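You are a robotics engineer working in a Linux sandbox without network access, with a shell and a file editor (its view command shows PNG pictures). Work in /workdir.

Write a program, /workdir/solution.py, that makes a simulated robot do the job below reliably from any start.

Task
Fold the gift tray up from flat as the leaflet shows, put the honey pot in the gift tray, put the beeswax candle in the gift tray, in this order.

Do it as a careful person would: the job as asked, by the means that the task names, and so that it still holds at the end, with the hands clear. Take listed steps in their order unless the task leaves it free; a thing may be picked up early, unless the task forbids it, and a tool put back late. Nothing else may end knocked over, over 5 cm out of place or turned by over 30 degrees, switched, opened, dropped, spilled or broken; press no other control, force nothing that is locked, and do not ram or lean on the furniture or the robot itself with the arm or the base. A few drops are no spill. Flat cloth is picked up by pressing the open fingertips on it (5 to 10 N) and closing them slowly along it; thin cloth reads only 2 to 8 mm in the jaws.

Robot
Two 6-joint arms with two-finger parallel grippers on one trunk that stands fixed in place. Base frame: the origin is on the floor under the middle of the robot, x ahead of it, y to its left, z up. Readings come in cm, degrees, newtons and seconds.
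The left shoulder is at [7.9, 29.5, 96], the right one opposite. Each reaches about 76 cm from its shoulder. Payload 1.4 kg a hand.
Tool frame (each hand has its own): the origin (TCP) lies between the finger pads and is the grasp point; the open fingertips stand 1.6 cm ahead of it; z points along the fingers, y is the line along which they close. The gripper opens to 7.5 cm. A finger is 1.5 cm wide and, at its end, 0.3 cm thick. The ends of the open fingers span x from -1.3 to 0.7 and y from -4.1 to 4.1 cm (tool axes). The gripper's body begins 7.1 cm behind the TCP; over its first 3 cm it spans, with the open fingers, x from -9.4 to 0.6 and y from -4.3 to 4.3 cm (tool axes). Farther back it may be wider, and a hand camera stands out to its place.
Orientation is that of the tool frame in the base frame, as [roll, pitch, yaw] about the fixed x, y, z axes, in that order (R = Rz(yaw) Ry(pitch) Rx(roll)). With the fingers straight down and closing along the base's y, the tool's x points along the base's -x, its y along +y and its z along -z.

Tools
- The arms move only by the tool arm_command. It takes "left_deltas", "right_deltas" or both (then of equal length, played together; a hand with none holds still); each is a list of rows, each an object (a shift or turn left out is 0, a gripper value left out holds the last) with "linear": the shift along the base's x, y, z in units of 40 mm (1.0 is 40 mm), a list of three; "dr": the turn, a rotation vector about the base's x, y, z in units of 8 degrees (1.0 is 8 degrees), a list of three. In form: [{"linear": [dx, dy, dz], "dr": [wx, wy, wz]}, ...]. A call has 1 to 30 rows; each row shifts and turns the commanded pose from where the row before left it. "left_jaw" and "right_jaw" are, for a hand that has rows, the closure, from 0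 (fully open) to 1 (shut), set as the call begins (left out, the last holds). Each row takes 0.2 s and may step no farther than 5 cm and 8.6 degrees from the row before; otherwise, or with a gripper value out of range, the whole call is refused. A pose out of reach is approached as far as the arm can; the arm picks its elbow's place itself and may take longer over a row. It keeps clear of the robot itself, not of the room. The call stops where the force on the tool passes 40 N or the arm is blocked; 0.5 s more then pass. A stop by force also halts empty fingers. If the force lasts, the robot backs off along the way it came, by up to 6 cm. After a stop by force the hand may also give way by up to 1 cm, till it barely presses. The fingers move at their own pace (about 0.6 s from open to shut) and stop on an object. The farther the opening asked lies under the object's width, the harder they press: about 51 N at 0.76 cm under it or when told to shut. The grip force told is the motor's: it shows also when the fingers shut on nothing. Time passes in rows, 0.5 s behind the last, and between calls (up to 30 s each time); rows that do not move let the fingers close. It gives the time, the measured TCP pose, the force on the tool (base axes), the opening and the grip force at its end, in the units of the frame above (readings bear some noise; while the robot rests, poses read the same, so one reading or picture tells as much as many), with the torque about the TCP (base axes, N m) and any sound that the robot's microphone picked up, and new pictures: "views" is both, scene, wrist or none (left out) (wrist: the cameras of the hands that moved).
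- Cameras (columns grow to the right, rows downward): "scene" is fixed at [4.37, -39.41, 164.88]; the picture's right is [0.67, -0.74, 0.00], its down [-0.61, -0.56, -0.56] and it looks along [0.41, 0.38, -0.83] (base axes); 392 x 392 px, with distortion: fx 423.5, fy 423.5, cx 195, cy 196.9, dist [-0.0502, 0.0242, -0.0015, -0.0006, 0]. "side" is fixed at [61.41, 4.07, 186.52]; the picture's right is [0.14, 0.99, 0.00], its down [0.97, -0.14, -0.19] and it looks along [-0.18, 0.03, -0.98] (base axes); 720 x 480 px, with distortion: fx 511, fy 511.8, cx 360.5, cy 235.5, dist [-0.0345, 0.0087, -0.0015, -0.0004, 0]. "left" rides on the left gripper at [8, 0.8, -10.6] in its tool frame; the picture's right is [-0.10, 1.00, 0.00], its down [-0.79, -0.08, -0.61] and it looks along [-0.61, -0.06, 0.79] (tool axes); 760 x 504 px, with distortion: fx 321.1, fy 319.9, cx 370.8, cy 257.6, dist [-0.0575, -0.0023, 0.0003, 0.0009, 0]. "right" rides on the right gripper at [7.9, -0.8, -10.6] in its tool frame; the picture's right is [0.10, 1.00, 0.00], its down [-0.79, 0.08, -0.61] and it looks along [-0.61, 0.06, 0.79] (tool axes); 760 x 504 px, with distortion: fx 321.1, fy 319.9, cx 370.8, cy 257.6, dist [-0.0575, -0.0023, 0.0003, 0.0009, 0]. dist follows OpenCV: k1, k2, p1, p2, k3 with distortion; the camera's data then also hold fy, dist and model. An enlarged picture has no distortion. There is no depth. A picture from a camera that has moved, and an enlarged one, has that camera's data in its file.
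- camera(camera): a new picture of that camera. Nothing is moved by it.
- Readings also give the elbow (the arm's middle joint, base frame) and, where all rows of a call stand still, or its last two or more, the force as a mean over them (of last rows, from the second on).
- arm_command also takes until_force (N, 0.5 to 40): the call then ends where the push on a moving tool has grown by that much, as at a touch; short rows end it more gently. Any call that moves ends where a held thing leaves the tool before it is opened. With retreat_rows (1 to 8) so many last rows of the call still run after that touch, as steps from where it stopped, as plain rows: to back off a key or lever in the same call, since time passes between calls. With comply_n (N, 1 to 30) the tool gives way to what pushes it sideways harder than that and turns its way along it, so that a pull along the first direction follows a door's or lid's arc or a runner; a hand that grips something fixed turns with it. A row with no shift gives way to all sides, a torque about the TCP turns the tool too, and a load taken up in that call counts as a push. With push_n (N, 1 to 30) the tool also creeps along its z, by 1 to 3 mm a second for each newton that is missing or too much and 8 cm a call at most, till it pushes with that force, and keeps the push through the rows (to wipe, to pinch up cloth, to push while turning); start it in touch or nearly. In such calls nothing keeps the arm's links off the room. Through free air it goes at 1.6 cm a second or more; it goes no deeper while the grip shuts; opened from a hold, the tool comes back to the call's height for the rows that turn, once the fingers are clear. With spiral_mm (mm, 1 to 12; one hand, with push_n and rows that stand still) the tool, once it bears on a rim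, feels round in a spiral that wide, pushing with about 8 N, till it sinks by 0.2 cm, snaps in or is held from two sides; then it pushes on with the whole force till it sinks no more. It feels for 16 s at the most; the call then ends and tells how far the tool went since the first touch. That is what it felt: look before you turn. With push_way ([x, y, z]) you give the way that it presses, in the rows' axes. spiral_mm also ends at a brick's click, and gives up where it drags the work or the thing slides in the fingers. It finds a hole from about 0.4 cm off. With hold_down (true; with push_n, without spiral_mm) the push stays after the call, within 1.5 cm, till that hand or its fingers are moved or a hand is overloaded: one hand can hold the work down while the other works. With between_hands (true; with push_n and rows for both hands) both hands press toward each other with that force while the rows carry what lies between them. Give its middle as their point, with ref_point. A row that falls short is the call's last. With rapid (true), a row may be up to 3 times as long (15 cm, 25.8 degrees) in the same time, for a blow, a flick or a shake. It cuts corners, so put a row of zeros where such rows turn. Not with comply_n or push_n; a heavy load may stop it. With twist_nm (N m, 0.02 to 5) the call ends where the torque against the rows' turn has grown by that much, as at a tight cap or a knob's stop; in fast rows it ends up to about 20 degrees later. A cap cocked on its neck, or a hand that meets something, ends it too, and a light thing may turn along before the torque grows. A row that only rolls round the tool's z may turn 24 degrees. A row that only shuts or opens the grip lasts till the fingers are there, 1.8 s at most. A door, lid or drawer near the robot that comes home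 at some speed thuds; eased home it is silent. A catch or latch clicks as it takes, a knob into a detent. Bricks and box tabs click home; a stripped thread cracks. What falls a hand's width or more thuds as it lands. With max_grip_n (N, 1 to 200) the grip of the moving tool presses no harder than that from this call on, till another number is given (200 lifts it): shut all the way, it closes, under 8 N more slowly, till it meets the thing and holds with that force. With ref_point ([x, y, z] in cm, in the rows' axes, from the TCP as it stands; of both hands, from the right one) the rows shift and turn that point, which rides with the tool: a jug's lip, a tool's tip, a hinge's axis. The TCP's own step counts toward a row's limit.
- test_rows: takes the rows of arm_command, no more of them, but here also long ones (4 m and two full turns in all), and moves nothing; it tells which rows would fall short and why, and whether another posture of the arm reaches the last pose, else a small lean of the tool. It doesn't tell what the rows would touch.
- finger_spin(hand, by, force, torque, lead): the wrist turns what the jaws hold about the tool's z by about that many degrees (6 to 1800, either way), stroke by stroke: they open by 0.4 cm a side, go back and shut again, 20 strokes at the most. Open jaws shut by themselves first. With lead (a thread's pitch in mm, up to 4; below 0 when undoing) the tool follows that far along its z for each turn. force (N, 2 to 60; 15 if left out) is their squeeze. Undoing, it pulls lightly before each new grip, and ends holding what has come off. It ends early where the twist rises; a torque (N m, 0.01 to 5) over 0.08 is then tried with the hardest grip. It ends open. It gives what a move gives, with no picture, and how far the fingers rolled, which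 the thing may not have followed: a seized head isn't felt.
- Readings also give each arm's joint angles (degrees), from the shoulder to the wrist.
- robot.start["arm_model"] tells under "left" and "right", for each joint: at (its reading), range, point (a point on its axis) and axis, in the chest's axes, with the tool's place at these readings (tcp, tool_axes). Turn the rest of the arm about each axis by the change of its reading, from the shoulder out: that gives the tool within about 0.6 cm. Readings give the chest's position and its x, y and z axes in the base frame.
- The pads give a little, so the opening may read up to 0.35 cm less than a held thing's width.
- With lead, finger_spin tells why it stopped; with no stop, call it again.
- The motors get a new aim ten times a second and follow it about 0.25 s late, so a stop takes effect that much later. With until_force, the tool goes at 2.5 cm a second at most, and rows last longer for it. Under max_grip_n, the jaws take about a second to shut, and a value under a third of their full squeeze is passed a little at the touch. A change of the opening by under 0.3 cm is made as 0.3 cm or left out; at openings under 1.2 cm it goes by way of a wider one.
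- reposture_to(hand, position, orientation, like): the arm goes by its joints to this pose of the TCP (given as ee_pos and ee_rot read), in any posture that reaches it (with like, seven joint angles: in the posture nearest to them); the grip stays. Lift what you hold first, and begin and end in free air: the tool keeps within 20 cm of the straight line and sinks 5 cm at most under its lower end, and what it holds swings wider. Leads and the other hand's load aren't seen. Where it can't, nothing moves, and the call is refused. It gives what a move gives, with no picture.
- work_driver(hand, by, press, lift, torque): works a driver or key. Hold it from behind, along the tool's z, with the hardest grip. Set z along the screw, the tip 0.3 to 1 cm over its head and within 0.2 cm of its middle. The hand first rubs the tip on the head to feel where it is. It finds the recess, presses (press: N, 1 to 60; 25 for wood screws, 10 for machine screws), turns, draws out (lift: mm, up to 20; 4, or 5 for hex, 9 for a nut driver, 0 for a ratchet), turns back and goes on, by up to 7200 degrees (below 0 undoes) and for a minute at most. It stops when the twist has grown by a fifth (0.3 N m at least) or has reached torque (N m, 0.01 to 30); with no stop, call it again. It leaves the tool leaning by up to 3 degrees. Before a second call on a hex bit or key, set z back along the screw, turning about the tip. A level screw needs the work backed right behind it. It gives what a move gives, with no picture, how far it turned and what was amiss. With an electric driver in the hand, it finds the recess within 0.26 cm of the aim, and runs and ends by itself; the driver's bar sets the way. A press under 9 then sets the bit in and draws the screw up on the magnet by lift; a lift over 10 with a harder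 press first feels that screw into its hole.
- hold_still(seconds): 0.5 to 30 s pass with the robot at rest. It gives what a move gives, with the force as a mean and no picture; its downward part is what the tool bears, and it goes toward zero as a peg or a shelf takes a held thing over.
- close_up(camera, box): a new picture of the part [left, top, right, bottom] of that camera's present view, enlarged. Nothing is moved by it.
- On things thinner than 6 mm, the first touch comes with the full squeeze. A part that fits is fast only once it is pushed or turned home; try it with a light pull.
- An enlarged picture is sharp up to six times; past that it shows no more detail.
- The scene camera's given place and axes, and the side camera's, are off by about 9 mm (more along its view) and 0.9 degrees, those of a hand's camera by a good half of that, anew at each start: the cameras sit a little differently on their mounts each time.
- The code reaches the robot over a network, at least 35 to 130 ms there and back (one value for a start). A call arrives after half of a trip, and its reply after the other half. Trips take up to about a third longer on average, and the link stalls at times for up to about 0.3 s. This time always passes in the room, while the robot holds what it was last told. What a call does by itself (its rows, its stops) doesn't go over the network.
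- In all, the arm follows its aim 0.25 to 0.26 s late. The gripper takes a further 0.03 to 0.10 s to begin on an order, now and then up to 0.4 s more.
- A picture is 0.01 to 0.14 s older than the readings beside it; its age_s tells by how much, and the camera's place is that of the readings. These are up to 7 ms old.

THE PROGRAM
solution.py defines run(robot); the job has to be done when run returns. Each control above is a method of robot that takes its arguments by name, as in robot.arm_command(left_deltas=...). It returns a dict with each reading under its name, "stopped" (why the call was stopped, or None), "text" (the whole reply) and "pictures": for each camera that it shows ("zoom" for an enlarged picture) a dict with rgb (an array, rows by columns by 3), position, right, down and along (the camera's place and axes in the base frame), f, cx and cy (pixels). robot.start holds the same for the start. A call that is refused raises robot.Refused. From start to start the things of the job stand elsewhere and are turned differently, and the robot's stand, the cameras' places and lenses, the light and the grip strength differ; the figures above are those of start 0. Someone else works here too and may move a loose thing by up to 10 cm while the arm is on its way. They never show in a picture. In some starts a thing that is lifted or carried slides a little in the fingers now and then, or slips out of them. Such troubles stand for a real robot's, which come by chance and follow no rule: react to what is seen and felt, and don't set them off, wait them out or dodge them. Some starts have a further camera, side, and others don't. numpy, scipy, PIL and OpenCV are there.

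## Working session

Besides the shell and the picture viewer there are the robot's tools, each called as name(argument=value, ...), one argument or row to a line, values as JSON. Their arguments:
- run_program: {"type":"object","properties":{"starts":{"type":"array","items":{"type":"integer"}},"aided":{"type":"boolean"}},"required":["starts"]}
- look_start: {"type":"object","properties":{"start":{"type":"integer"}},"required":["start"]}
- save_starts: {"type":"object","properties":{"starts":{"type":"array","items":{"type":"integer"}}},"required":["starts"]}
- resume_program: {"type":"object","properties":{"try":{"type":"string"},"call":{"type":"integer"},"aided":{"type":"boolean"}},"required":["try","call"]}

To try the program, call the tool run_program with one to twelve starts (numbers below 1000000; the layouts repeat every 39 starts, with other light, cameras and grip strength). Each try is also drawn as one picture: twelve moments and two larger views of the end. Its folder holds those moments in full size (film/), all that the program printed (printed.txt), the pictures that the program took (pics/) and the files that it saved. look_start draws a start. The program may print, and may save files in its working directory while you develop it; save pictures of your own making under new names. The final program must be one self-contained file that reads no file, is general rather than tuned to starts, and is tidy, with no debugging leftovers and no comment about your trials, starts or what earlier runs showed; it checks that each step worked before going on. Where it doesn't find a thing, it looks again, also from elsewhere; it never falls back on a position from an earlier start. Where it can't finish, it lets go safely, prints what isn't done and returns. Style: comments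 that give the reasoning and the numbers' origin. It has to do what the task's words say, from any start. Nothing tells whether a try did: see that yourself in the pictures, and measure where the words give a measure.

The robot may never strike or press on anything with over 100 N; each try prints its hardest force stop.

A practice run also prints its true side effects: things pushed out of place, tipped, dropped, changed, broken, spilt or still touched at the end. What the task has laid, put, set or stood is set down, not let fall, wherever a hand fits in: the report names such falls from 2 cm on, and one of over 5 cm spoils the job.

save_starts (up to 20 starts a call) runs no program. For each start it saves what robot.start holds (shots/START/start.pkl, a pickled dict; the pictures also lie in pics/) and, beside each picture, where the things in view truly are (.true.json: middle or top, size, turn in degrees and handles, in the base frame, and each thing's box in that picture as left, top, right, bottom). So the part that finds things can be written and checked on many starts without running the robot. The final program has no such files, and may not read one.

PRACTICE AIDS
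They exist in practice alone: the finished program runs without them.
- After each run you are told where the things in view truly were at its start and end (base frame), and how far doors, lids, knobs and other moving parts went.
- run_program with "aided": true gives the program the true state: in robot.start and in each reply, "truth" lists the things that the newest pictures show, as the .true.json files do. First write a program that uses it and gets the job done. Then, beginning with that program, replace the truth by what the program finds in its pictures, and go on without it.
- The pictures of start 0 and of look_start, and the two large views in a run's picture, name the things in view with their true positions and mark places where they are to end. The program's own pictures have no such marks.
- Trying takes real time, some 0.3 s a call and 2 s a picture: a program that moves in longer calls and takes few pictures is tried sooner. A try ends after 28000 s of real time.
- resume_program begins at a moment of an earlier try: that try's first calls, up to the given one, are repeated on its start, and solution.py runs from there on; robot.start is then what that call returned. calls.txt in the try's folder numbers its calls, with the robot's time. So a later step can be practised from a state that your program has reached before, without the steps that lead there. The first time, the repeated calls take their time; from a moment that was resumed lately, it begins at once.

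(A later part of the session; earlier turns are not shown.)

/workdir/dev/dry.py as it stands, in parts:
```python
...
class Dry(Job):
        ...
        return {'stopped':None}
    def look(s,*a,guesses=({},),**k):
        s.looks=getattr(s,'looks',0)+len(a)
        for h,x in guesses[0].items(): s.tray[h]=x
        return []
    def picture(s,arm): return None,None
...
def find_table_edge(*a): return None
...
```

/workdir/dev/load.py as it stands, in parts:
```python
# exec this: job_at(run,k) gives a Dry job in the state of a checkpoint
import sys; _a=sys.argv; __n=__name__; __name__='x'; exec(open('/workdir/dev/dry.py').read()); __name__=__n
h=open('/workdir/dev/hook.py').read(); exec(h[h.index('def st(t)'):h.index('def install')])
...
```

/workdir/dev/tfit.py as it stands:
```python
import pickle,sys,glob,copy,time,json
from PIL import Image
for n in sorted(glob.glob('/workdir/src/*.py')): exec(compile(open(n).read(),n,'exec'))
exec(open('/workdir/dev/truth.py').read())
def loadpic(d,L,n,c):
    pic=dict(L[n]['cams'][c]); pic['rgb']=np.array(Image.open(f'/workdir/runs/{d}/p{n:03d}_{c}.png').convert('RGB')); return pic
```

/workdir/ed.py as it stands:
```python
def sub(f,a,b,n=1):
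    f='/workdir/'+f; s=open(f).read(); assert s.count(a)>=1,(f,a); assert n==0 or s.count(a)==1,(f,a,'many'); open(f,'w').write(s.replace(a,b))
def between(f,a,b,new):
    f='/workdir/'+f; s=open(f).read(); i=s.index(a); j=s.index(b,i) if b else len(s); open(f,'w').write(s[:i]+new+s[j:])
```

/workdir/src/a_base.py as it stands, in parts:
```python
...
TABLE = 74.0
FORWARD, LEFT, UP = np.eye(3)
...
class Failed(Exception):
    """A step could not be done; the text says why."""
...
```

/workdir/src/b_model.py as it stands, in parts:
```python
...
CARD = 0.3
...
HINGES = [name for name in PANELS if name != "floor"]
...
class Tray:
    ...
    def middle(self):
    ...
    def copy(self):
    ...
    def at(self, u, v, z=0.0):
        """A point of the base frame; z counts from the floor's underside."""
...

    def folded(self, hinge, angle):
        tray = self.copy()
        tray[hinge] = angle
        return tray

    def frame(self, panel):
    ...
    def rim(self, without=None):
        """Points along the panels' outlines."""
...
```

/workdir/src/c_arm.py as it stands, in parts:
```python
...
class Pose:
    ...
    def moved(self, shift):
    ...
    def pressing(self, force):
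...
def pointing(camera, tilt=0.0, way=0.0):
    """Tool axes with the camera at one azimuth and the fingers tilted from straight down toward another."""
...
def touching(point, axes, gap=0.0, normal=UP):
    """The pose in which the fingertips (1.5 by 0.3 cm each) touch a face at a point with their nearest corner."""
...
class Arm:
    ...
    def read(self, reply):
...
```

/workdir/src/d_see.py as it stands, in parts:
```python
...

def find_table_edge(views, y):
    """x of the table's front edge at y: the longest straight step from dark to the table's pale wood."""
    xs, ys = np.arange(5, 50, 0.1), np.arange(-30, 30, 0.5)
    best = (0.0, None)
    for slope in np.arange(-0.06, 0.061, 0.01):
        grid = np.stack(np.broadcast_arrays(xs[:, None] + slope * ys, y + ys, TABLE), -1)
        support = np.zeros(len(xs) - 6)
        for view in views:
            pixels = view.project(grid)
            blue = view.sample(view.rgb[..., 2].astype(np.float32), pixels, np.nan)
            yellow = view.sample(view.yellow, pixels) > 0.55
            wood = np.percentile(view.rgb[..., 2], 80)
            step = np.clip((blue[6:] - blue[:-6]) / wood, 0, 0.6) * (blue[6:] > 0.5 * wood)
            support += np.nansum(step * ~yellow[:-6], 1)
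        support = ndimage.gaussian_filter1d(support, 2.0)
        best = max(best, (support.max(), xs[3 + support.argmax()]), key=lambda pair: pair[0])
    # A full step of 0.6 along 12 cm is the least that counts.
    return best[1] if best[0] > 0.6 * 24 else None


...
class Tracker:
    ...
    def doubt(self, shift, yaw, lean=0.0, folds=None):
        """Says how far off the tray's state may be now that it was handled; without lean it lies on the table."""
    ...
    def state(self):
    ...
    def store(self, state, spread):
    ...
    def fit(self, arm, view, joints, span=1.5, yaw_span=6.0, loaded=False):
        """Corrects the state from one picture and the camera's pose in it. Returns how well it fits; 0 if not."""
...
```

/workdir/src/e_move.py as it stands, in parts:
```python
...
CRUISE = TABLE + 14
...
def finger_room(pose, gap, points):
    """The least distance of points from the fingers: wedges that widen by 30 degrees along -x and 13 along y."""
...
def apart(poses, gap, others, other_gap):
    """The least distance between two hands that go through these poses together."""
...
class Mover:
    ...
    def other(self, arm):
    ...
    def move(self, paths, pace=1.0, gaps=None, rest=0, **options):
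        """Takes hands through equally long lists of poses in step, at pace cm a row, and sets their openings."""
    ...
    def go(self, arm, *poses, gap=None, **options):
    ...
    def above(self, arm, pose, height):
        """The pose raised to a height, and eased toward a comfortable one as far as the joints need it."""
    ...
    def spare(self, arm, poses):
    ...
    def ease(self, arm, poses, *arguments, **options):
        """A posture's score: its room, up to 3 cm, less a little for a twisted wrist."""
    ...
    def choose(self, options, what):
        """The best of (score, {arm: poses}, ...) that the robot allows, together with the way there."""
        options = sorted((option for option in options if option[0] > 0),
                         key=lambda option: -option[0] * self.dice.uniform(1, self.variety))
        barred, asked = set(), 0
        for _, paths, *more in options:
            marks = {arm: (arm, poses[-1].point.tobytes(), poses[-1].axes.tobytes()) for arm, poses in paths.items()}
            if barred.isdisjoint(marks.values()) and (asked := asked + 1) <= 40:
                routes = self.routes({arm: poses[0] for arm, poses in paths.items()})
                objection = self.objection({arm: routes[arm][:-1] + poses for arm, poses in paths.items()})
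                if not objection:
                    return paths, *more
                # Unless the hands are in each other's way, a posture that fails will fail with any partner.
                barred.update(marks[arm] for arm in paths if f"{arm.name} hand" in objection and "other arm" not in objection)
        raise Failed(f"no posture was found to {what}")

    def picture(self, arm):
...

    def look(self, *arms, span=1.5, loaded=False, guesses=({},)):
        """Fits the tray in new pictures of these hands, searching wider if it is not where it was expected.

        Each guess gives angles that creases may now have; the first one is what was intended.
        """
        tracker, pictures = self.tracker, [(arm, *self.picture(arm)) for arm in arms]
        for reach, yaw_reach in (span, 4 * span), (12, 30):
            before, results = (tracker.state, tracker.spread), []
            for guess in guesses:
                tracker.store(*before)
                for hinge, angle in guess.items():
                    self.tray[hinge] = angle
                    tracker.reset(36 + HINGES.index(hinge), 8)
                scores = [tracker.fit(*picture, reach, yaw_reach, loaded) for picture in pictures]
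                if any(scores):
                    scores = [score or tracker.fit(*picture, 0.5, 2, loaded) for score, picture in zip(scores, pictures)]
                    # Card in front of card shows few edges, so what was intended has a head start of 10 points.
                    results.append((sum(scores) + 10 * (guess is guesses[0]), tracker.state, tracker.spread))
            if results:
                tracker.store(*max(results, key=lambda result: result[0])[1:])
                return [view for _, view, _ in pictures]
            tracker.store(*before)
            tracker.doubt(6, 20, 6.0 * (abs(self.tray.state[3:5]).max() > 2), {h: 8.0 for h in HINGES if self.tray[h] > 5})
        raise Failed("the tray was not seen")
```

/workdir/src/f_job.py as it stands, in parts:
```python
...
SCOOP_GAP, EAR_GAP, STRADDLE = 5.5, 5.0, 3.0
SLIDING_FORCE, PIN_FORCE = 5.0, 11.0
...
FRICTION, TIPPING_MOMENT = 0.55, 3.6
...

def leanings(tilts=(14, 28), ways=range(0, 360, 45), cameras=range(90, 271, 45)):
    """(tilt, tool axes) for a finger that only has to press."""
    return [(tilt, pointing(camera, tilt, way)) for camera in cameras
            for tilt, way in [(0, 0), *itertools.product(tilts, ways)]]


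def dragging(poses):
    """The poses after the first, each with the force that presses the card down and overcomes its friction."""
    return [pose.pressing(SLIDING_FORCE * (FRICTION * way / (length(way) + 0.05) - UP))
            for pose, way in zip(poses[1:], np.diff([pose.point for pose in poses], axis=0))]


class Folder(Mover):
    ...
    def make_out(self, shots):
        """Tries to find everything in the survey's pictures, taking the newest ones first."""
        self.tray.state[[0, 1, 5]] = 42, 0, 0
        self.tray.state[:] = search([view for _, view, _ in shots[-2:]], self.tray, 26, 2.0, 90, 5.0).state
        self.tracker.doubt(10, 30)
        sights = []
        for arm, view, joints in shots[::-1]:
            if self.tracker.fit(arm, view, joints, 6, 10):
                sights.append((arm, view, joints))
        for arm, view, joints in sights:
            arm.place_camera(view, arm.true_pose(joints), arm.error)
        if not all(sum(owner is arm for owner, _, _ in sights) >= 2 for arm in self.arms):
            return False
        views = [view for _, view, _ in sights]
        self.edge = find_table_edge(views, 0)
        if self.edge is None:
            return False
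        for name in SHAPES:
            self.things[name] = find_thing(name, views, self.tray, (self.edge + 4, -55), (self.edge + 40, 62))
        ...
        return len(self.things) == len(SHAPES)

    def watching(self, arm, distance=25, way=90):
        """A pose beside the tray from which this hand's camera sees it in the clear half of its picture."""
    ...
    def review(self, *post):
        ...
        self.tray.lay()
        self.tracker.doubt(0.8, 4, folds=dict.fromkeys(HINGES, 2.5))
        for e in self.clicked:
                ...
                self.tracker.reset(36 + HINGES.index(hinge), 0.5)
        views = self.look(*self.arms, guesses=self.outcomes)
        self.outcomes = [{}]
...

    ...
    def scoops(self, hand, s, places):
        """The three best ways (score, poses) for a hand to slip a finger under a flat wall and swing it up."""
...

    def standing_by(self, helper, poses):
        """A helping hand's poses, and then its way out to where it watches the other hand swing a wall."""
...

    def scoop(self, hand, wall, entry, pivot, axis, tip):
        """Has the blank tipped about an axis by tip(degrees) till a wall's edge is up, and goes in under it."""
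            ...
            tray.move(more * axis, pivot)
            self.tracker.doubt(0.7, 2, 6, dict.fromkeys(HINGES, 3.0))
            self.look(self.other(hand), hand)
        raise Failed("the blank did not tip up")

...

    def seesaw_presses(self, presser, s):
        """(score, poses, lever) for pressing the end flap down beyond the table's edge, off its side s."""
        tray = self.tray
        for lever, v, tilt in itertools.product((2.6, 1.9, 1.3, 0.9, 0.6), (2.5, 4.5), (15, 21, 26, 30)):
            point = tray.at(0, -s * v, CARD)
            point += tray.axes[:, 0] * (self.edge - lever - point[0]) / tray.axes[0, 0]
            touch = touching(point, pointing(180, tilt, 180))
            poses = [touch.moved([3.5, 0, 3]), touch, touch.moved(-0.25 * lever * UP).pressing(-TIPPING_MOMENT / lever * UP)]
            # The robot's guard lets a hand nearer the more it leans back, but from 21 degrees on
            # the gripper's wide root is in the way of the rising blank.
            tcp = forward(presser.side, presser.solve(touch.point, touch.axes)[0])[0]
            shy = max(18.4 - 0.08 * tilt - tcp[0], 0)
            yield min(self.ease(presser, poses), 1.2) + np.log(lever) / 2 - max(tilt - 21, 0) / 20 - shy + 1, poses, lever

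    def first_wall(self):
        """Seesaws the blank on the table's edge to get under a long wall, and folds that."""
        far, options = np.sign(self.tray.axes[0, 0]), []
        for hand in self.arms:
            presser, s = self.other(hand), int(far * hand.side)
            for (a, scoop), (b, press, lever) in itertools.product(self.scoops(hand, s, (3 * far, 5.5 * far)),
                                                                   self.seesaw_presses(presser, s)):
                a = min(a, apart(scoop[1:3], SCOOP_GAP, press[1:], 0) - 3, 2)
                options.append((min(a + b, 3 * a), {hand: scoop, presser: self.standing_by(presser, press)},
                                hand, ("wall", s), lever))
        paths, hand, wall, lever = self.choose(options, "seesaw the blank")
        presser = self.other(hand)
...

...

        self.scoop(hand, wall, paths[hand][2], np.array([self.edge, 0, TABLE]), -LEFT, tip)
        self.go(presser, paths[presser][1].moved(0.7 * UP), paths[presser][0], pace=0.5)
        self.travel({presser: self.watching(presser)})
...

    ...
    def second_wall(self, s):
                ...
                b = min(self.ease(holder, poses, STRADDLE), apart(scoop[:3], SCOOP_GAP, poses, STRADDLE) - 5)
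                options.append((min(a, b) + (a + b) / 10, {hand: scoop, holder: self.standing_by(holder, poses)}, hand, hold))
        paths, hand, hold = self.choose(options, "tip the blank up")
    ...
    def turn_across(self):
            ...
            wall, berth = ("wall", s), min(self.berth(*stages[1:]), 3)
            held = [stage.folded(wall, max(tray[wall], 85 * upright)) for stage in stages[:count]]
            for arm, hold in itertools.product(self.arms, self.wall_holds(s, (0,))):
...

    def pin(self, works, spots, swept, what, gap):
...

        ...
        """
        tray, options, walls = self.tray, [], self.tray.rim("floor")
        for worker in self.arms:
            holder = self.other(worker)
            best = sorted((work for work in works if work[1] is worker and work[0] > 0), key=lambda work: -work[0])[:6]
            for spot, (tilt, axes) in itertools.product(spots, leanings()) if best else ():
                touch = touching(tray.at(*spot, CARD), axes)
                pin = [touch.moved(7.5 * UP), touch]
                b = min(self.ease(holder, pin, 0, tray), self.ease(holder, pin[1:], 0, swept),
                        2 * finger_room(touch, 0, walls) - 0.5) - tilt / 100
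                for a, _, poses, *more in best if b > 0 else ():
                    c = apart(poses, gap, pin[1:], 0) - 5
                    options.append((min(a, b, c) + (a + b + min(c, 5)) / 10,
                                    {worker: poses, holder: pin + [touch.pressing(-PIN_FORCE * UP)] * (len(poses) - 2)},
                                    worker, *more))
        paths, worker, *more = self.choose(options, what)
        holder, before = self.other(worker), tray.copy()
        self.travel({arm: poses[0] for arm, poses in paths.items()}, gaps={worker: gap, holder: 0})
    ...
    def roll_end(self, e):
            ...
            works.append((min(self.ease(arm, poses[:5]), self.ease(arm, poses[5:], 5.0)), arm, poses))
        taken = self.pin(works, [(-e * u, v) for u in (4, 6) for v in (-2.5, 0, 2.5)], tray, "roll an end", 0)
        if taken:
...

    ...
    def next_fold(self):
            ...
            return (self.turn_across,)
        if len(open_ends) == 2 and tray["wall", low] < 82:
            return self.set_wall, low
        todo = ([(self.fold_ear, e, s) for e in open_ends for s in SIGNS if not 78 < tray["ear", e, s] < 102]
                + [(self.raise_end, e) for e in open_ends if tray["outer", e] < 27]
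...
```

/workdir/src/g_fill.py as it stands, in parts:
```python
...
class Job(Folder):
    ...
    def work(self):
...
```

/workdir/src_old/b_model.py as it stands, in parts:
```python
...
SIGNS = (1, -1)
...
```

View /workdir/v.png

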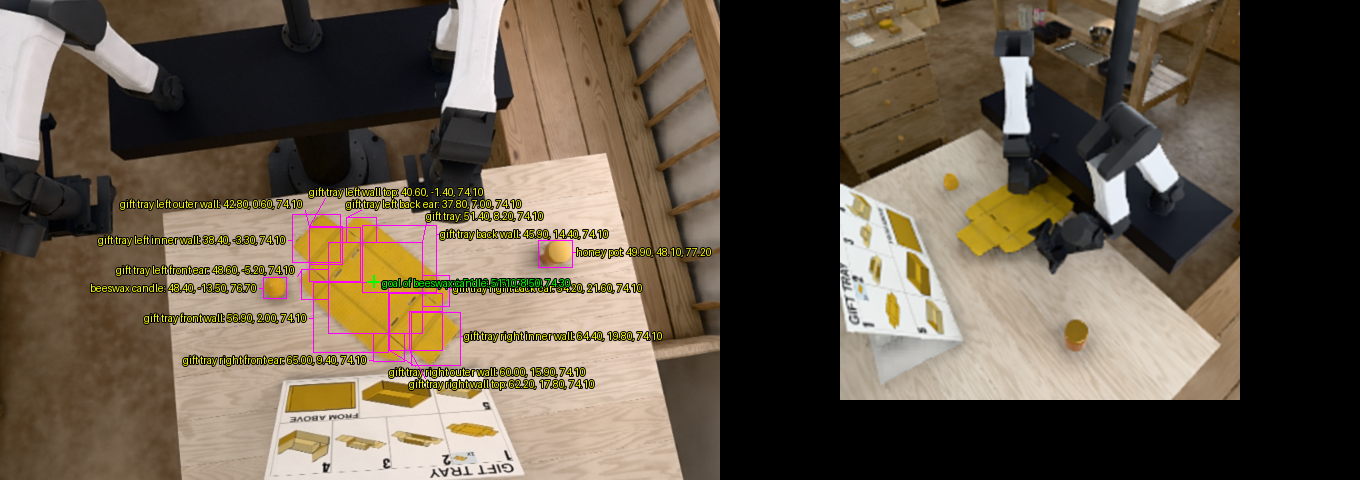

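```bash
cd /workdir && sed -n '/=== step 10 /,/=== step 17 /p' runs/052_start23*/out.txt | grep  "fit\|<<<\|>>>\|choose" | cut -c1-190 | tail -62; sed -n '/=== step 0 /,/=== step 2 /p' runs/052_start26*/out.txt | grep -v "survey:" | cut -c1-150
```

```text
>>> fold_ear [1, 1]
   choose fold an ear 916 best 2.5 took 2.5 [] l cam120 tilt14 way116 r cam135 tilt28 way45
332 fit109 l ok 113/132 m3 (35.4,0.0,-0.0) y88.1 W89/83 E-13/-18/-11/-11 O0/0/1/-1/0/1
332 fit110 r ok 178/183 m3 (35.4,0.0,0.0) y88.2 W89/83 E-13/-18/-11/-11 O0/0/1/-1/1/1
335 fit111 l ok 112/131 m1 (35.3,-0.0,-0.0) y88.0 W89/83 E-13/-18/-11/-11 O0/0/1/-1/1/1 | T (35.2,0.0,0.0) y88.0 W89/85 E-20/-20/-10/-10 O0/0/0/0/1/0
346 fit112 l ok 250/276 m8 (35.1,0.3,-0.0) y89.8 W82/83 E83/-18/-10/-11 O-1/-1/1/0/1/2 | T (34.9,0.3,0.1) y89.0 W89/85 E86/-20/-10/-10 O0/0/0/0/1/0
346 fit113 r ok 229/280 m7 (35.0,0.3,-0.0) y89.7 W82/83 E84/-16/-11/-11 O0/0/2/0/1/1
346 fit114 l ok 248/274 m13 (35.1,0.3,-0.0) y89.9 W82/83 E83/-18/-10/-11 O-1/-1/1/0/1/2
346 fit115 r ok 230/281 m7 (35.1,0.3,-0.0) y89.7 W82/83 E84/-16/-11/-11 O0/0/2/0/1/1
346 fit116 l ok 240/281 m8 (35.1,0.3,-0.0) y89.8 W82/83 E44/-18/-10/-11 O-1/-1/1/0/1/2
346 fit117 r ok 219/273 m5 (35.1,0.3,-0.0) y89.7 W82/83 E44/-16/-11/-11 O-1/0/2/0/1/1
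346 fit118 l ok 240/281 m8 (35.1,0.3,-0.0) y89.8 W82/83 E19/-18/-10/-11 O-1/-1/1/0/1/2
346 fit119 r ok 218/267 m5 (35.1,0.3,-0.0) y89.7 W82/83 E14/-16/-11/-11 O0/0/1/0/1/1
346 fit120 l ok 250/280 m10 (35.1,0.3,-0.0) y89.8 W82/83 E-1/-18/-10/-11 O-1/-1/1/0/1/2
346 fit121 r ok 219/281 m5 (35.1,0.3,-0.0) y89.7 W82/83 E-1/-16/-11/-11 O-1/1/2/0/1/1
<<< (35.0,0.3,-0.0) y89.7 W82/83 E84/-16/-11/-11 O0/0/2/0/1/1 | T (34.9,0.3,0.1) y89.0 W89/85 E86/-20/-10/-10 O0/0/0/0/1/0 edge 17.5
>>> fold_ear [1, -1]
   choose fold an ear 702 best 2.0 took 2.0 [] l cam-126 tilt27 way70 r cam180 tilt28 way90
350 fit122 l ok 146/182 m19 (35.1,0.2,-0.0) y89.5 W83/82 E84/-17/-11/-11 O2/-2/0/1/-1/0
350 fit123 r ok 196/257 m5 (35.0,0.2,-0.0) y89.5 W83/82 E84/-17/-11/-11 O1/-2/0/1/-1/0
353 fit124 l ok 142/177 m10 (35.0,0.0,-0.0) y89.2 W83/82 E84/-17/-10/-11 O2/-2/-1/2/-1/0
364 fit125 l ok 224/262 m6 (35.1,0.3,-0.0) y90.2 W81/83 E84/-17/84/-12 O1/-2/0/1/-1/0 | T (34.8,0.3,0.1) y89.0 W89/86 E86/-20/85/-10 O0/0/0/0/1/0
364 fit126 r ok 223/264 m7 (35.0,0.3,-0.0) y90.0 W82/83 E85/-15/85/-11 O1/-1/1/0/0/1
364 fit127 l ok 225/265 m9 (35.1,0.4,-0.0) y90.2 W81/83 E84/-17/52/-12 O1/-2/0/1/-1/0
364 fit128 r ok 212/263 m6 (35.0,0.4,-0.0) y90.0 W82/83 E85/-15/52/-11 O2/-2/1/1/0/0
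364 fit129 l ok 224/265 m7 (35.1,0.3,-0.0) y90.2 W81/83 E84/-17/51/-12 O1/-2/0/1/-1/0
364 fit130 r ok 212/263 m6 (35.0,0.3,-0.0) y90.0 W82/83 E85/-15/51/-11 O2/-1/1/1/0/0
364 fit131 l ok 215/259 m7 (35.0,0.3,-0.0) y90.2 W81/83 E84/-17/30/-12 O1/-2/0/1/-1/0
364 fit132 r ok 210/260 m6 (35.0,0.3,-0.0) y90.0 W82/83 E85/-15/30/-11 O2/-2/1/1/0/0
364 fit133 l ok 214/267 m6 (35.1,0.3,-0.0) y90.2 W81/83 E84/-17/-10/-12 O1/-2/0/1/-1/0
364 fit134 r ok 212/283 m6 (35.0,0.3,-0.0) y90.0 W82/83 E85/-15/-10/-11 O1/-1/1/1/0/0
<<< (35.0,0.3,-0.0) y90.0 W82/83 E85/-15/85/-11 O1/-1/1/0/0/1 | T (34.8,0.3,0.1) y89.0 W89/86 E86/-20/85/-10 O0/0/0/0/1/0 edge 17.5
>>> set_wall [1]
   choose push a wall over 654 best 2.3 took 2.3 [] l cam-135 tilt35 way-45 r cam176 tilt28 way45
368 fit135 l ok 145/183 m16 (35.0,0.2,0.0) y90.2 W82/83 E85/-15/85/-11 O0/-1/1/0/0/1
368 fit136 r ok 158/177 m2 (35.0,0.3,0.0) y90.2 W82/83 E85/-14/85/-11 O0/-1/1/0/0/1
371 fit137 l ok 104/144 m1 (35.0,0.2,0.0) y90.5 W82/83 E85/-15/85/-11 O0/-1/2/0/0/1 | T (34.8,0.3,0.0) y89.0 W89/86 E86/-20/85/-10 O0/0/0/0/1/0
387 fit138 l ok 242/276 m27 (38.2,-0.1,0.0) y79.4 W88/83 E-1/-18/84/-11 O0/-1/1/0/1/1 | T (38.2,-0.3,0.0) y79.0 W90/85 E86/-20/85/-10 O0/0/0/1/0/0
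387 fit139 r ok 225/248 m7 (38.2,-0.1,0.0) y79.5 W89/83 E-1/-18/84/-11 O0/0/2/0/0/1
387 fit140 l ok 235/271 m30 (38.2,-0.1,-0.0) y79.4 W88/83 E-33/-18/84/-11 O0/-1/1/0/1/1
387 fit141 r ok 217/271 m6 (38.2,-0.1,0.0) y79.5 W89/83 E-34/-18/84/-11 O0/-1/2/0/0/1
387 fit142 l ok 223/266 m25 (38.1,-0.1,-0.0) y79.4 W70/82 E-1/0/84/-11 O0/-1/1/1/1/1
387 fit143 r ok 182/250 m5 (38.2,-0.2,-0.0) y79.4 W70/83 E-1/8/84/-11 O0/0/2/0/0/1
387 fit144 l ok 219/253 m26 (38.1,-0.1,-0.0) y79.4 W70/82 E83/-15/84/-11 O0/-1/1/0/1/1
387 fit145 r ok 186/263 m5 (38.2,-0.2,-0.0) y79.4 W70/82 E84/-8/85/-11 O0/0/2/0/1/1
<<< (38.2,-0.1,0.0) y79.5 W89/83 E-1/-18/84/-11 O0/0/2/0/0/1 | T (38.2,-0.3,0.0) y79.0 W90/85 E86/-20/85/-10 O0/0/0/1/0/0 edge 17.5
>>> fold_ear [1, 1]
   choose fold an ear 666 best 2.4 took 2.4 [] l cam112 tilt1 way-15 r cam135 tilt28 way45
391 fit146 l ok 112/127 m6 (38.3,-0.2,-0.0) y79.3 W89/83 E-1/-18/85/-11 O0/-1/1/0/0/0
391 fit147 r ok 163/174 m2 (38.3,-0.2,-0.0) y79.4 W89/83 E-1/-18/85/-11 O0/-1/1/0/0/0
394 fit148 l ok 111/127 m2 (38.2,-0.1,-0.0) y79.0 W90/83 E-1/-18/85/-11 O0/-1/1/0/0/0 | T (38.2,-0.3,0.0) y79.0 W89/85 E86/-20/85/-10 O0/0/0/0/1/0
405 fit149 l ok 231/250 m2 (37.9,-0.5,-0.0) y78.6 W89/82 E84/-17/84/-11 O0/-1/1/0/0/1 | T (37.9,-0.5,0.1) y78.0 W89/85 E86/-20/85/-10 O0/0/0/0/1/0
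405 fit150 r ok 270/273 m6 (38.0,-0.4,-0.0) y78.7 W88/83 E85/-20/85/-11 O0/-1/2/-1/0/1
405 fit151 l ok 231/251 m7 (37.9,-0.5,-0.0) y78.7 W89/83 E84/-17/84/-11 O0/-1/1/0/0/1
405 fit152 r ok 271/274 m7 (38.0,-0.4,-0.0) y78.7 W88/83 E84/-20/85/-11 O0/-1/2/-1/0/1
405 fit153 l ok 221/254 m1 (37.9,-0.5,-0.0) y78.6 W89/83 E45/-17/84/-11 O0/-1/1/0/0/1
405 fit154 r ok 259/271 m7 (38.0,-0.4,-0.0) y78.7 W88/83 E49/-20/85/-11 O0/-1/2/-1/0/1
405 fit155 l ok 220/255 m1 (37.9,-0.5,-0.0) y78.6 W89/83 E22/-17/84/-11 O0/-1/1/0/0/1
405 fit156 r ok 255/261 m7 (38.0,-0.4,-0.0) y78.7 W89/83 E17/-20/85/-11 O0/-1/2/-1/0/1
405 fit157 l ok 215/251 m1 (37.9,-0.5,-0.0) y78.6 W89/83 E-1/-17/84/-11 O0/-1/1/0/0/1
405 fit158 r ok 267/271 m6 (38.0,-0.4,-0.0) y78.7 W88/83 E-1/-20/85/-11 O0/-1/1/-1/0/1
<<< (38.0,-0.4,-0.0) y78.7 W88/83 E85/-20/85/-11 O0/-1/2/-1/0/1 | T (37.9,-0.5,0.1) y78.0 W89/85 E86/-20/85/-10 O0/0/0/0/1/0 edge 17.5
=== step 0 call 0 t0
>>> survey []
11 fit1 r ok 264/283 m3 (39.3,-0.4,-0.0) y-91.2 | T (37.5,0.0,0.0) y-90.0
11 fit2 l ok 259/278 m4 (38.1,0.1,-0.0) y-89.0
11 fit3 r ok 212/221 m5 (38.1,0.1,-0.0) y-88.8
11 fit4 l ok 205/214 m8 (38.0,0.2,0.0) y-89.2
11 fit5 r ok 196/196 m1 (38.0,0.2,0.0) y-89.1
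11 fit6 l ok 186/193 m2 (37.9,0.2,0.0) y-89.0
11 fit7 r ok 157/187 m1 (38.0,0.3,0.0) y-88.9
11 fit8 l ok 248/263 m0 (38.0,0.3,0.0) y-89.0
14 fit9 r ok 118/126 m1 (38.0,0.3,0.0) y90.7 | T (37.5,0.0,0.0) y90.0
14 fit10 l ok 114/122 m0 (37.9,0.3,-0.0) y90.9
14 fit11 r ok 262/282 m3 (37.9,0.3,-0.0) y91.0
14 fit12 l ok 259/278 m2 (38.0,0.2,-0.0) y91.0
14 fit13 r ok 212/221 m3 (38.0,0.2,-0.0) y91.0
14 fit14 l ok 205/214 m3 (37.9,0.3,0.0) y90.9
14 fit15 r ok 196/196 m1 (37.9,0.3,0.0) y91.0
14 fit16 l ok 187/193 m1 (37.9,0.3,0.0) y91.0
14 fit17 r ok 158/187 m1 (38.0,0.3,-0.0) y91.0
14 fit18 l ok 248/263 m0 (38.0,0.3,0.0) y91.0
17 fit19 r ok 187/204 m0 (37.9,0.3,0.0) y91.0
17 fit20 l ok 181/196 m0 (37.9,0.3,0.0) y91.1
17 fit21 r ok 118/126 m1 (37.9,0.3,0.0) y91.0
17 fit22 l ok 114/122 m0 (37.9,0.3,0.0) y91.0
17 fit23 r ok 261/282 m3 (37.9,0.3,0.0) y91.0
17 fit24 l ok 259/278 m2 (38.0,0.3,0.0) y91.0
17 fit25 r ok 212/221 m2 (38.0,0.3,0.0) y90.9
17 fit26 l ok 205/214 m2 (37.9,0.3,0.0) y91.0
17 fit27 r ok 196/196 m1 (37.9,0.3,0.0) y91.0
17 fit28 l ok 187/193 m1 (37.9,0.3,0.0) y91.0
17 fit29 r ok 159/188 m1 (38.0,0.3,0.0) y91.0
17 fit30 l ok 248/263 m1 (38.0,0.3,0.0) y91.0
19 t29 back_off:1738 l 33.0,26.0,24.6 off 0.1,0.0,-0.0 1° gap 7.5
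21 t32 back_off:1738 r 33.0,-26.0,24.6 off 0.0,0.1,-0.0 1° gap 7.5
24 t36 review:1160 l 37.0,14.4,20.6 off -0.1,0.1,-0.1 0° gap 7.5
24 t36 review:1160 r 37.0,-13.8,20.6 off -0.0,-0.2,-0.2 1° gap 7.5
26 fit31 l ok 212/228 m1 (38.0,0.1,0.0) y91.0 E0/0/0/1 O0/0/-1/0/1/1
26 fit32 r ok 230/247 m7 (38.1,0.3,0.0) y91.0
   notice b [69.5 -5.9] T[41.9, -25.0, 76.7] 0.0s
<<< (38.1,0.3,0.0) y91.0 | T (37.5,0.0,0.0) y90.0 edge 49.6
=== step 1 call 26 t36
>>> survey []
37 fit33 r ok 260/278 m1 (38.2,0.2,0.0) y-89.3 | T (37.5,0.0,0.0) y-90.0
37 fit34 l ok 256/275 m2 (38.1,0.2,-0.0) y-89.1
37 fit35 r ok 217/226 m3 (38.0,0.2,0.0) y-89.2
37 fit36 l ok 210/219 m3 (37.9,0.2,0.0) y-89.1
37 fit37 r ok 194/197 m1 (37.9,0.3,0.0) y-89.0
37 fit38 l ok 188/209 m2 (37.9,0.2,0.0) y-89.1
37 fit39 r ok 159/188 m1 (37.9,0.3,0.0) y-89.1
37 fit40 l ok 248/263 m0 (37.9,0.2,0.0) y-89.1
38 t54 review:1160 l 37.0,14.4,20.6 off -0.1,0.1,-0.2 0° gap 7.5
38 t54 review:1160 r 37.0,-13.9,20.6 off -0.0,-0.2,-0.2 1° gap 7.5
40 fit41 l ok 215/231 m1 (38.1,0.1,0.0) y-88.8 E1/-1/0/0 O0/1/1/0/0/-1
40 fit42 r ok 230/247 m5 (38.1,0.3,0.0) y-89.1 E0/0/0/1 O0/0/1/0/0/0
   notice b [ 42.9 -24.8] T[41.9, -25.0, 76.7] h [44.5 38.8] T[44.4, 38.1, 77.2] 0.0s
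<<< (38.1,0.3,0.0) y-89.1 E0/0/0/1 O0/0/1/0/0/0 | T (37.5,0.0,0.0) y-90.0 edge 18.2
=== step 2 call 40 t54
```

```bash
cd /workdir && cat dev/resurvey.py dev/refit.py; python3 mont.py runs/052_start23* 2 1.0 o112 o113
```

```text
# replays the survey of a run from its log
exec(open('/workdir/dev/tfit.py').read())
def many(f):
    with open(f,'rb') as h:
        while True:
            try: yield pickle.load(h)
            except EOFError: return
def shots_of(d,upto=24):
    L={r['n']:r for r in many(f'/workdir/runs/{d}/log.pkl')}
    start=dict(L[0]); start['pictures']={c:loadpic(d,L,0,c) for c in L[0]['cams']}
    class R: pass
    R.start=start; j=Job(R)
    shots=[(a,v,a.joints_in(v)) for a in j.arms for v in [View(start['pictures'][a.name])]]
    for n in range(1,upto):
        if n in L and L[n]['call']=='camera':
            c=L[n]['kw']['camera']; a=j.arm(1 if c=='left' else -1); v=View(loadpic(d,L,n,c)); shots.append((a,v,a.joints_in(v)))
    return j,shots,start
if __name__=='__main__':
    j,shots,start=shots_of(sys.argv[1],int(sys.argv[2]))
    for a,v,q in shots: a.place_camera(v,a.true_pose(q),a.error)
    for a in j.arms: j.tracker.seat_camera(a,[v for o,v,_ in shots[:8] if o is a])
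    print(len(shots),j.make_out(shots),j.edge,j.things)
    for t in start['truth']:
        if t['name'] in SHAPES:
            foot=np.array([*t['centre'][:2],74.])
            feet=foot+np.mgrid[-2.5:2.6:0.5,-2.5:2.6:0.5,0:1].reshape(3,-1).T
            for k,(a,v,q) in enumerate(shots):
                s=outline_score(v,SHAPES[t['name']],feet,0.8,*against_table(v,j.tray)); print(t['name'],k,a.name,'%.2f'%s.max(),feet[s.argmax()][:2],'hue %.2f'%orangeness(v,feet[s.argmax()]),v.project(foot).round())
# refit.py run n...: repeats saved fits offline with the present code; overlays go to r/NNN.jpg and v.png
import pickle,sys,glob,copy,time,json,os
from PIL import Image
for n in sorted(glob.glob('/workdir/src/*.py')): exec(compile(open(n).read(),n,'exec'))
exec(open('/workdir/dev/truth.py').read())
h=open('/workdir/dev/hook.py').read(); exec(h[h.index('def st(t)'):h.index('def install')])
def load(d,n):
    arms_d,state,spread,name,joints,a,k,vd=pickle.load(open(f'{d}/f{n:03d}.pkl','rb'))
    arms=[Arm.__new__(Arm) for _ in range(2)]
    for x,y in zip(arms,arms_d): x.__dict__.update(y)
    T=Tracker(arms); T.tray.state[:]=state; T.spread=spread
    pic=dict(rgb=np.array(Image.open(f'{d}/f{n:03d}.png').convert('RGB')),position=vd['position'],right=vd['axes'][0],down=vd['axes'][1],along=vd['axes'][2],f=vd['focal'][0],fy=vd['focal'][1],cx=vd['centre'][0],cy=vd['centre'][1],dist=vd['dist'])
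    return T,arms[name=='right'],View(pic),joints,a,k
if __name__=='__main__':
    d=glob.glob(f'/workdir/runs/{int(sys.argv[1]):03d}_*')[0]; ims=[]
    for n in map(int,sys.argv[2:]):
        T,arm,view,joints,a,k=load(d,n); pre=st(T.tray); t=time.time(); ok=T.fit(arm,view,joints,*a,**k)
        print(n,pre[pre.find(' W'):],'->','ok' if ok else 'BAD','%d/%d m%.0f'%(T.quality[1],T.quality[0],T.quality[2]),st(T.tray),'%.2fs'%(time.time()-t)); ims.append(draw(view,T.tray))
    ims=ims[:6]; ims+=[ims[0]*0]*(len(ims)%2); Image.fromarray(np.vstack([np.hstack(ims[i:i+2]) for i in range(0,len(ims),2)])).save('/workdir/v.png')
(1520, 504)
```

View /workdir/v.png

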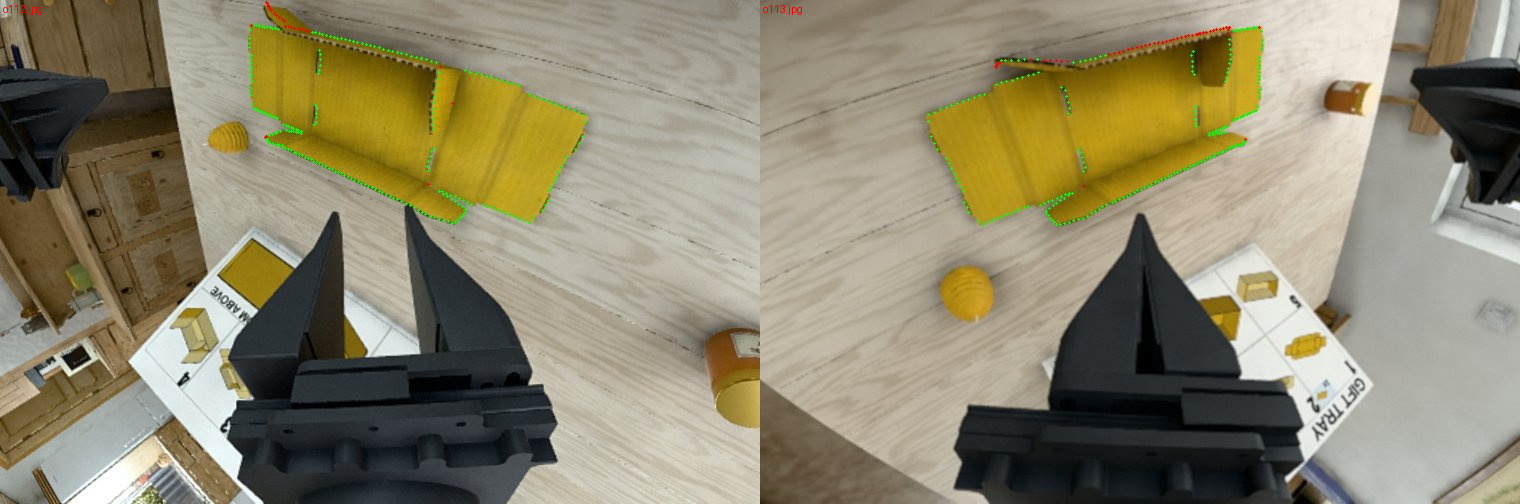

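```bash
cd /workdir && cat > /tmp/w.py <<'E'
import glob,re,numpy as np,sys
rows=[]
for d in sorted(glob.glob('/workdir/runs/0[4-9]*')):
    if int(d.split('/')[-1][:3])<int(sys.argv[1]): continue
    try: L=open(d+'/out.txt').read().split('\n')
    except: continue
    step=''
    for l in L:
        if l.startswith('>>>'): step=l[4:]
        m=re.match(r'<<< \(([-\d.]+),.*? y([-\d.]+) W(-?\d+)/(-?\d+).*\| T.* W(-?\d+)/(-?\d+)',l)
        if m:
            x,yaw,a,b,c,e=map(float,m.groups())
            if abs(abs(yaw)-90)<20 and min(c,e)>50:
                near=0 if yaw>0 else 1
                err=[a-c,b-e]; rows.append((err[near],err[1-near],[c,e][near],d.split('/')[-1],step,x))
A=np.array([r[:3] for r in rows]); print(len(A))
for k in (0,1): print('near far'.split()[k],dict(zip(*[x.tolist() for x in np.unique(A[:,k],return_counts=True)])))
for r in rows:
    if max(abs(r[0]),abs(r[1]))>3: print(r)
E
python3 /tmp/w.py 44
```

```text
149
near {-8.0: 1, -7.0: 2, -2.0: 8, -1.0: 30, 0.0: 87, 1.0: 21}
far {-3.0: 6, -2.0: 84, -1.0: 29, 0.0: 30}
(-8.0, -2.0, 88.0, '045_start3', 'roll_end [1]', 35.0)
(-7.0, -2.0, 89.0, '052_start23', 'fold_ear [1, 1]', 35.0)
(-7.0, -3.0, 89.0, '052_start23', 'fold_ear [1, -1]', 35.0)
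```

```bash
cd /workdir && cat > /tmp/e.py <<'E'
exec(open('/workdir/ed.py').read())
import re
sub('src/b_model.py','''    def folded(self, hinge, angle):
        tray = self.copy()
        tray[hinge] = angle
        return tray
''','''    def folded(self, angles):
        """A copy with these creases at these angles."""
        tray = self.copy()
        for hinge, angle in angles.items():
            tray[hinge] = angle
        return tray
''')
f='/workdir/src/f_job.py'; s=open(f).read()
s=s.replace('stage.folded(wall, max(tray[wall], 85 * upright))','stage.folded({wall: max(tray[wall], 85 * upright)})')
s=re.sub(r'\.folded\((\w+), (\w+)\)',r'.folded({\1: \2})',s); open(f,'w').write(s)
between('src/e_move.py','    def look(self','        raise Failed("the tray was not seen")','''    def look(self, *arms, span=1.5, loaded=False, guesses=()):
        """Fits the tray in new pictures of these hands, searching wider if it is not where it was expected.

        Guesses are states that it may now be in; the first one is what was intended.
        """
        tracker, pictures = self.tracker, [(arm, *self.picture(arm)) for arm in arms]
        for reach, yaw_reach in (span, 4 * span), (12, 30):
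            before, results = (tracker.state, tracker.spread), []
            for number, guess in enumerate(guesses or [self.tray]):
                tracker.store(*before)
                self.tray.state[:] = guess.state
                scores = [tracker.fit(*picture, reach, yaw_reach, loaded) for picture in pictures]
                if any(scores):
                    scores = [score or tracker.fit(*picture, 0.5, 2, loaded) for score, picture in zip(scores, pictures)]
                    # Card in front of card shows few edges, so what was intended has a head start of 10 points.
                    results.append((sum(scores) + 10 * (number == 0), tracker.state, tracker.spread))
            if results:
                tracker.store(*max(results, key=lambda result: result[0])[1:])
                return [view for _, view, _ in pictures]
            tracker.store(*before)
            tracker.doubt(6, 20, 6.0 * (abs(self.tray.state[3:5]).max() > 2), {h: 8.0 for h in HINGES if self.tray[h] > 5})
''')
sub('src/e_move.py','''            marks = {arm: (arm, poses[-1].point.tobytes(), poses[-1].axes.tobytes()) for arm, poses in paths.items()}
            if barred.isdisjoint(marks.values()) and (asked := asked + 1) <= 40:''','''            marks = {arm: np.array([[p.point, *p.axes] for p in poses]).tobytes() for arm, poses in paths.items()}
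            if asked < 80 and barred.isdisjoint(marks.values()):
                asked += 1''')
sub('src/f_job.py','self.tracker.doubt(0.8, 4, folds=dict.fromkeys(HINGES, 2.5))','self.tracker.doubt(0.8, 4, folds={hinge: 8 if hinge in self.outcomes[0] else 2.5 for hinge in HINGES})')
sub('src/f_job.py','guesses=self.outcomes)','guesses=[self.tray.folded(outcome) for outcome in self.outcomes])')
sub('src/d_see.py','''def find_table_edge(views, y):
    """x of the table's front edge at y: the longest straight step from dark to the table's pale wood."""
    xs, ys = np.arange(5, 50, 0.1), np.arange(-30, 30, 0.5)''','''def find_table_edge(views, tray):
    """x of the table's front edge: the longest straight step from dark to pale wood on this side of the tray."""
    xs, ys = np.arange(5, tray.middle[0] - 2, 0.1), np.arange(-30, 30, 0.5)''')
sub('src/d_see.py','xs[:, None] + slope * ys, y + ys, TABLE)','xs[:, None] + slope * ys, ys, TABLE)')
sub('src/f_job.py','find_table_edge(views, 0)','find_table_edge(views, self.tray)',0)
between('src/f_job.py','    def standing_by','    def scoop(','''    def in_turn(self, hand, scoop, helper, poses):
        """Both hands' poses in step: one waits under the wall till its helper has left, and then swings it."""
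        poses = poses + [poses[0], self.above(helper, poses[0], CRUISE), self.watching(helper)]
        return {hand: scoop[:2] + scoop[2:3] * (len(poses) - 2) + scoop[3:],
                helper: poses + [self.watching(helper, 36)] * len(scoop[3:])}

''')
sub('src/f_job.py','''            self.tracker.doubt(0.7, 2, 6, dict.fromkeys(HINGES, 3.0))
            self.look(self.other(hand), hand)
''','''            self.tracker.doubt(0.7, 2, 4, dict.fromkeys(HINGES, 3.0))
            self.look(hand, self.other(hand), guesses=[tray.copy().move(a * axis, pivot) for a in (0, -4, 4, -8, 8)])
''')
between('src/f_job.py','    def seesaw_presses','        paths, hand, wall, lever','''    def seesaw_presses(self, presser, s):
        """(score, poses, lever) for pressing the end flap down beyond the table's edge, off its side s."""
        tray = self.tray
        for lever, v, tilt in itertools.product((2.6, 1.9, 1.5, 1.2, 0.9, 0.6), (2.5, 4.5), (15, 21, 26, 30)):
            point = tray.at(0, -s * v, CARD)
            point += tray.axes[:, 0] * (self.edge - lever - point[0]) / tray.axes[0, 0]
            touch = touching(point, pointing(180, tilt, 180))
            poses = [touch.moved([3.5, 0, 3]), touch, touch.moved(-0.25 * lever * UP).pressing(-TIPPING_MOMENT / lever * UP),
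                     touch.moved([0.4, 0, 0.4])]
            # The edge is known to about 0.5 cm. The robot's guard lets a hand nearer the more it leans
            # back, but from 21 degrees on the gripper's wide root is in the way of the rising blank.
            promise = np.exp(-0.5 / lever ** 2 - (max(tilt - 21, 0) / 15) ** 2)
            yield promise * min(self.ease(presser, poses) + 1, 2), poses, lever

    def first_wall(self):
        """Seesaws the blank on the table's edge to get under a long wall, and folds that."""
        far, options = np.sign(self.tray.axes[0, 0]), []
        for hand in self.arms:
            presser, s = self.other(hand), int(far * hand.side)
            for (a, scoop), (b, press, lever) in itertools.product(self.scoops(hand, s, (3 * far, 5.5 * far)),
                                                                   self.seesaw_presses(presser, s)):
                a = min(a, apart(scoop[1:3], SCOOP_GAP, press[1:3], 0) - 3, 2)
                options.append((min(a, 1 + a / 10) * max(b, 0), self.in_turn(hand, scoop, presser, press),
                                hand, ("wall", s), lever))
''')
sub('src/f_job.py','self.go(presser, paths[presser][1].moved(0.7 * UP), paths[presser][0], pace=0.5)','self.go(presser, *paths[presser][3:5], pace=0.5)')
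sub('src/f_job.py','{hand: scoop, holder: self.standing_by(holder, poses)}','self.in_turn(hand, scoop, holder, poses)')
between('src/f_job.py','        tray, options, walls = self.tray, [], self.tray.rim("floor")','        paths, worker, *more = self.choose','''        tray, options, walls = self.tray, [], self.tray.rim("floor")
        for worker in self.arms:
            holder = self.other(worker)
            best = sorted((work for work in works if work[1] is worker and work[0] > 0), key=lambda work: -work[0])[:6]
            for spot, (tilt, axes) in itertools.product(spots, leanings((14, 21, 28, 35), 30)) if best else ():
                touch = touching(tray.at(*spot, CARD), axes)
                pin = [touch.moved(7.5 * UP), touch]
                b = min(2 * finger_room(touch, 0, walls) - 0.5, self.spare(holder, pin))
                if b > 0:
                    b = min(b, self.ease(holder, pin, 0, tray), self.ease(holder, pin[1:], 0, swept))
                for a, _, poses, *more in best if b > 0.1 else ():
                    c = apart(poses, gap, pin[1:], 0) - 5
                    options.append((min(a, b, c) + (a + b + min(c, 5)) / 10 - tilt / 80,
                                    {worker: poses, holder: pin + [touch.pressing(-PIN_FORCE * UP)] * (len(poses) - 2)},
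                                    worker, *more))
''')
between('src/f_job.py','def leanings','def dragging','''def leanings(tilts=(14, 28), step=45):
    """(tilt, tool axes) for a finger that only has to press."""
    return [(tilt, pointing(camera, tilt, way)) for camera in range(90, 271, 45)
            for tilt, way in [(0, 0), *itertools.product(tilts, range(0, 360, step))]]


''')
sub('src/f_job.py','for u in (4, 6) for v in (-2.5, 0, 2.5)]','for u in (4, 5, 6) for v in (-3, -1.5, 0, 1.5, 3)]')
sub('src/f_job.py','''        if len(open_ends) == 2 and tray["wall", low] < 82:
            return self.set_wall, low
''','''        # A wall seen edge-on may seem up to 8 degrees too low, which must not undo the work on its ears.
        if len(open_ends) == 2 and tray["wall", low] < (82 if max(tray["ear", e, low] for e in SIGNS) < 45 else 74):
            return self.set_wall, low
''')
sub('dev/dry.py','''    def look(s,*a,guesses=({},),**k):
        s.looks=getattr(s,'looks',0)+len(a)
        for h,x in guesses[0].items(): s.tray[h]=x
''','''    def look(s,*a,guesses=(),**k):
        s.looks=getattr(s,'looks',0)+len(a)
        if guesses: s.tray.state[:]=guesses[0].state
''')
E
python3 /tmp/e.py; grep -n "folded" src/*.py | cut -c1-150; python3 dev/dry.py 60 5 | cut -c1-220; python3 dev/resurvey.py 052_start26 12 | head -1
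```

```text
src/b_model.py:123:    def folded(self, angles):
src/f_job.py:128:        views = self.look(*self.arms, guesses=[self.tray.folded(outcome) for outcome in self.outcomes])
src/f_job.py:198:        self.go(arm, *[self.tray.folded({hinge: a}).place(hinge, hold) for a in angles[1:]], pace=0.9, rest=1)
src/f_job.py:226:            swing = [tray.folded({wall: a}).place(wall, hold) for a in (35, 80, FIRST_BEND, springs_back_to(FIRST_BEND))]
src/f_job.py:373:            held = [stage.folded({wall: max(tray[wall], 85 * upright)}) for stage in stages[:count]]
src/f_job.py:434:                faces = [tray.folded({wall: a}).face(wall, u, s * (WALL_HINGE + 4.1)) for a in np.linspace(tray[wall], bend, 9)]
src/f_job.py:441:        taken = self.pin(works, [(u, -2.5 * s) for u in (-5, 5)], tray.folded({wall: bend}), "push a wall over", 0)
src/f_job.py:464:            swing = [tray.folded({ear: a}).place(ear, hold) for a in angles]
src/g_fill.py:154:        print("The tray is folded, with the honey pot and the beeswax candle in it.")
    slide the blank 320 3.6 [] l [23.22 12.01 74.48] cam135 tilt14 way135 r [ 40.25 -12.01  74.48] cam-135 tilt14 way-135
    slide the blank 256 3.4 [] l [24.49  9.01 74.48] cam135 tilt14 way135 r [41.81 -8.26 74.65] cam-176 tilt28 way135
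    seesaw the blank 288 2.2 [('wall', 1), 2.6] l [34.71  8.27 80.44] cam176 tilt22 way-94 r [ 30.22 -20.18 103.64] cam168 tilt35 way90
    tip the blank up 180 2.2 [] r [31.42 -7.77 79.88] cam164 tilt37 way30 l [ 30.22  20.69 103.64] cam-167 tilt32 way-86
    turn the tray 20 4.7 [('wall', 1)] l [28.93  9.86 79.66] cam-152 tilt40 way-98 r [ 30.22 -20.18 103.64] cam168 tilt35 way90
    turn the tray 22 6.3 [('wall', 1)] l [26.3   5.16 80.06] cam83 tilt31 way-30 r [ 32.13 -18.31 103.64] cam168 tilt35 way90
    push a wall over 3060 2.7 [] r [32.15  1.38 76.72] cam141 tilt35 way90 l [37.5  9.  74.3] cam180 tilt0 way0
    push a wall over 2970 2.5 [] r [38.    1.25 76.62] cam180 tilt35 way90 l [32.18  8.28 74.48] cam-136 tilt14 way-90
    fold an ear 2212 2.4 [] l [31.22  9.35 76.72] cam122 tilt14 way115 r [37.   -7.25 74.47] cam180 tilt35 way90
    fold an ear 1659 2.0 [] l [38.78  9.35 76.72] cam-123 tilt29 way61 r [37.   -7.24 74.44] cam180 tilt28 way90
    fold an ear 918 2.5 [] r [31.22 -1.35 76.72] cam-122 tilt14 way-115 l [37.   15.25 74.47] cam180 tilt35 way-90
    fold an ear 1377 2.1 [] r [38.78 -1.35 76.72] cam123 tilt29 way-61 l [37.   15.24 74.44] cam180 tilt28 way-90
    rock the tray 144 2.0 [('wall', 1)] l [29.27 11.32 83.04] cam91 tilt45 way-87 r [ 34.03 -16.44 103.64] cam168 tilt35 way90
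    rock the tray 144 1.6 [('wall', 1)] r [29.27 -3.32 83.04] cam-91 tilt57 way88 l [ 34.03  24.44 103.64] cam-166 tilt24 way-73
    roll an end 1344 1.0 [] l [35.  11.9 74.8] cam-180 tilt0 way0 r [33.73  0.62 74.76] cam-85 tilt35 way60
    roll an end 1309 0.8 [] r [35.  -3.9 74.8] cam180 tilt0 way0 l [33.73  7.38 74.76] cam85 tilt35 way-60
    put the honey pot in the tray 572 2.8 [] l [35.   7.6 76.6] cam100 tilt0 way0 r [ 34.03 -16.44 103.64] cam168 tilt35 way90
    put the beeswax candle in the tray 572 1.9 [] r [35.03  0.54 75.02] cam-100 tilt12 way80 l [ 34.03  24.44 103.64] cam-166 tilt24 way-73
5 e19 (35,4) ok | slide 3.6, slide 3.4, seesaw 2.2, tip 2.2, turn 4.7, turn 6.3, push 2.7, push 2.5, fold 2.4, fold 2.0, fold 2.5, fold 2.1, rock 2.0, rock 1.6, roll 1.0, roll 0.8, put 2.8, put 1.9 | 563s cpu 14s
8 True 18.199999999999953 {'honey pot': array([44.3, 38.9, 74. ]), 'beeswax candle': array([ 42.9, -24.8,  74. ])}
```

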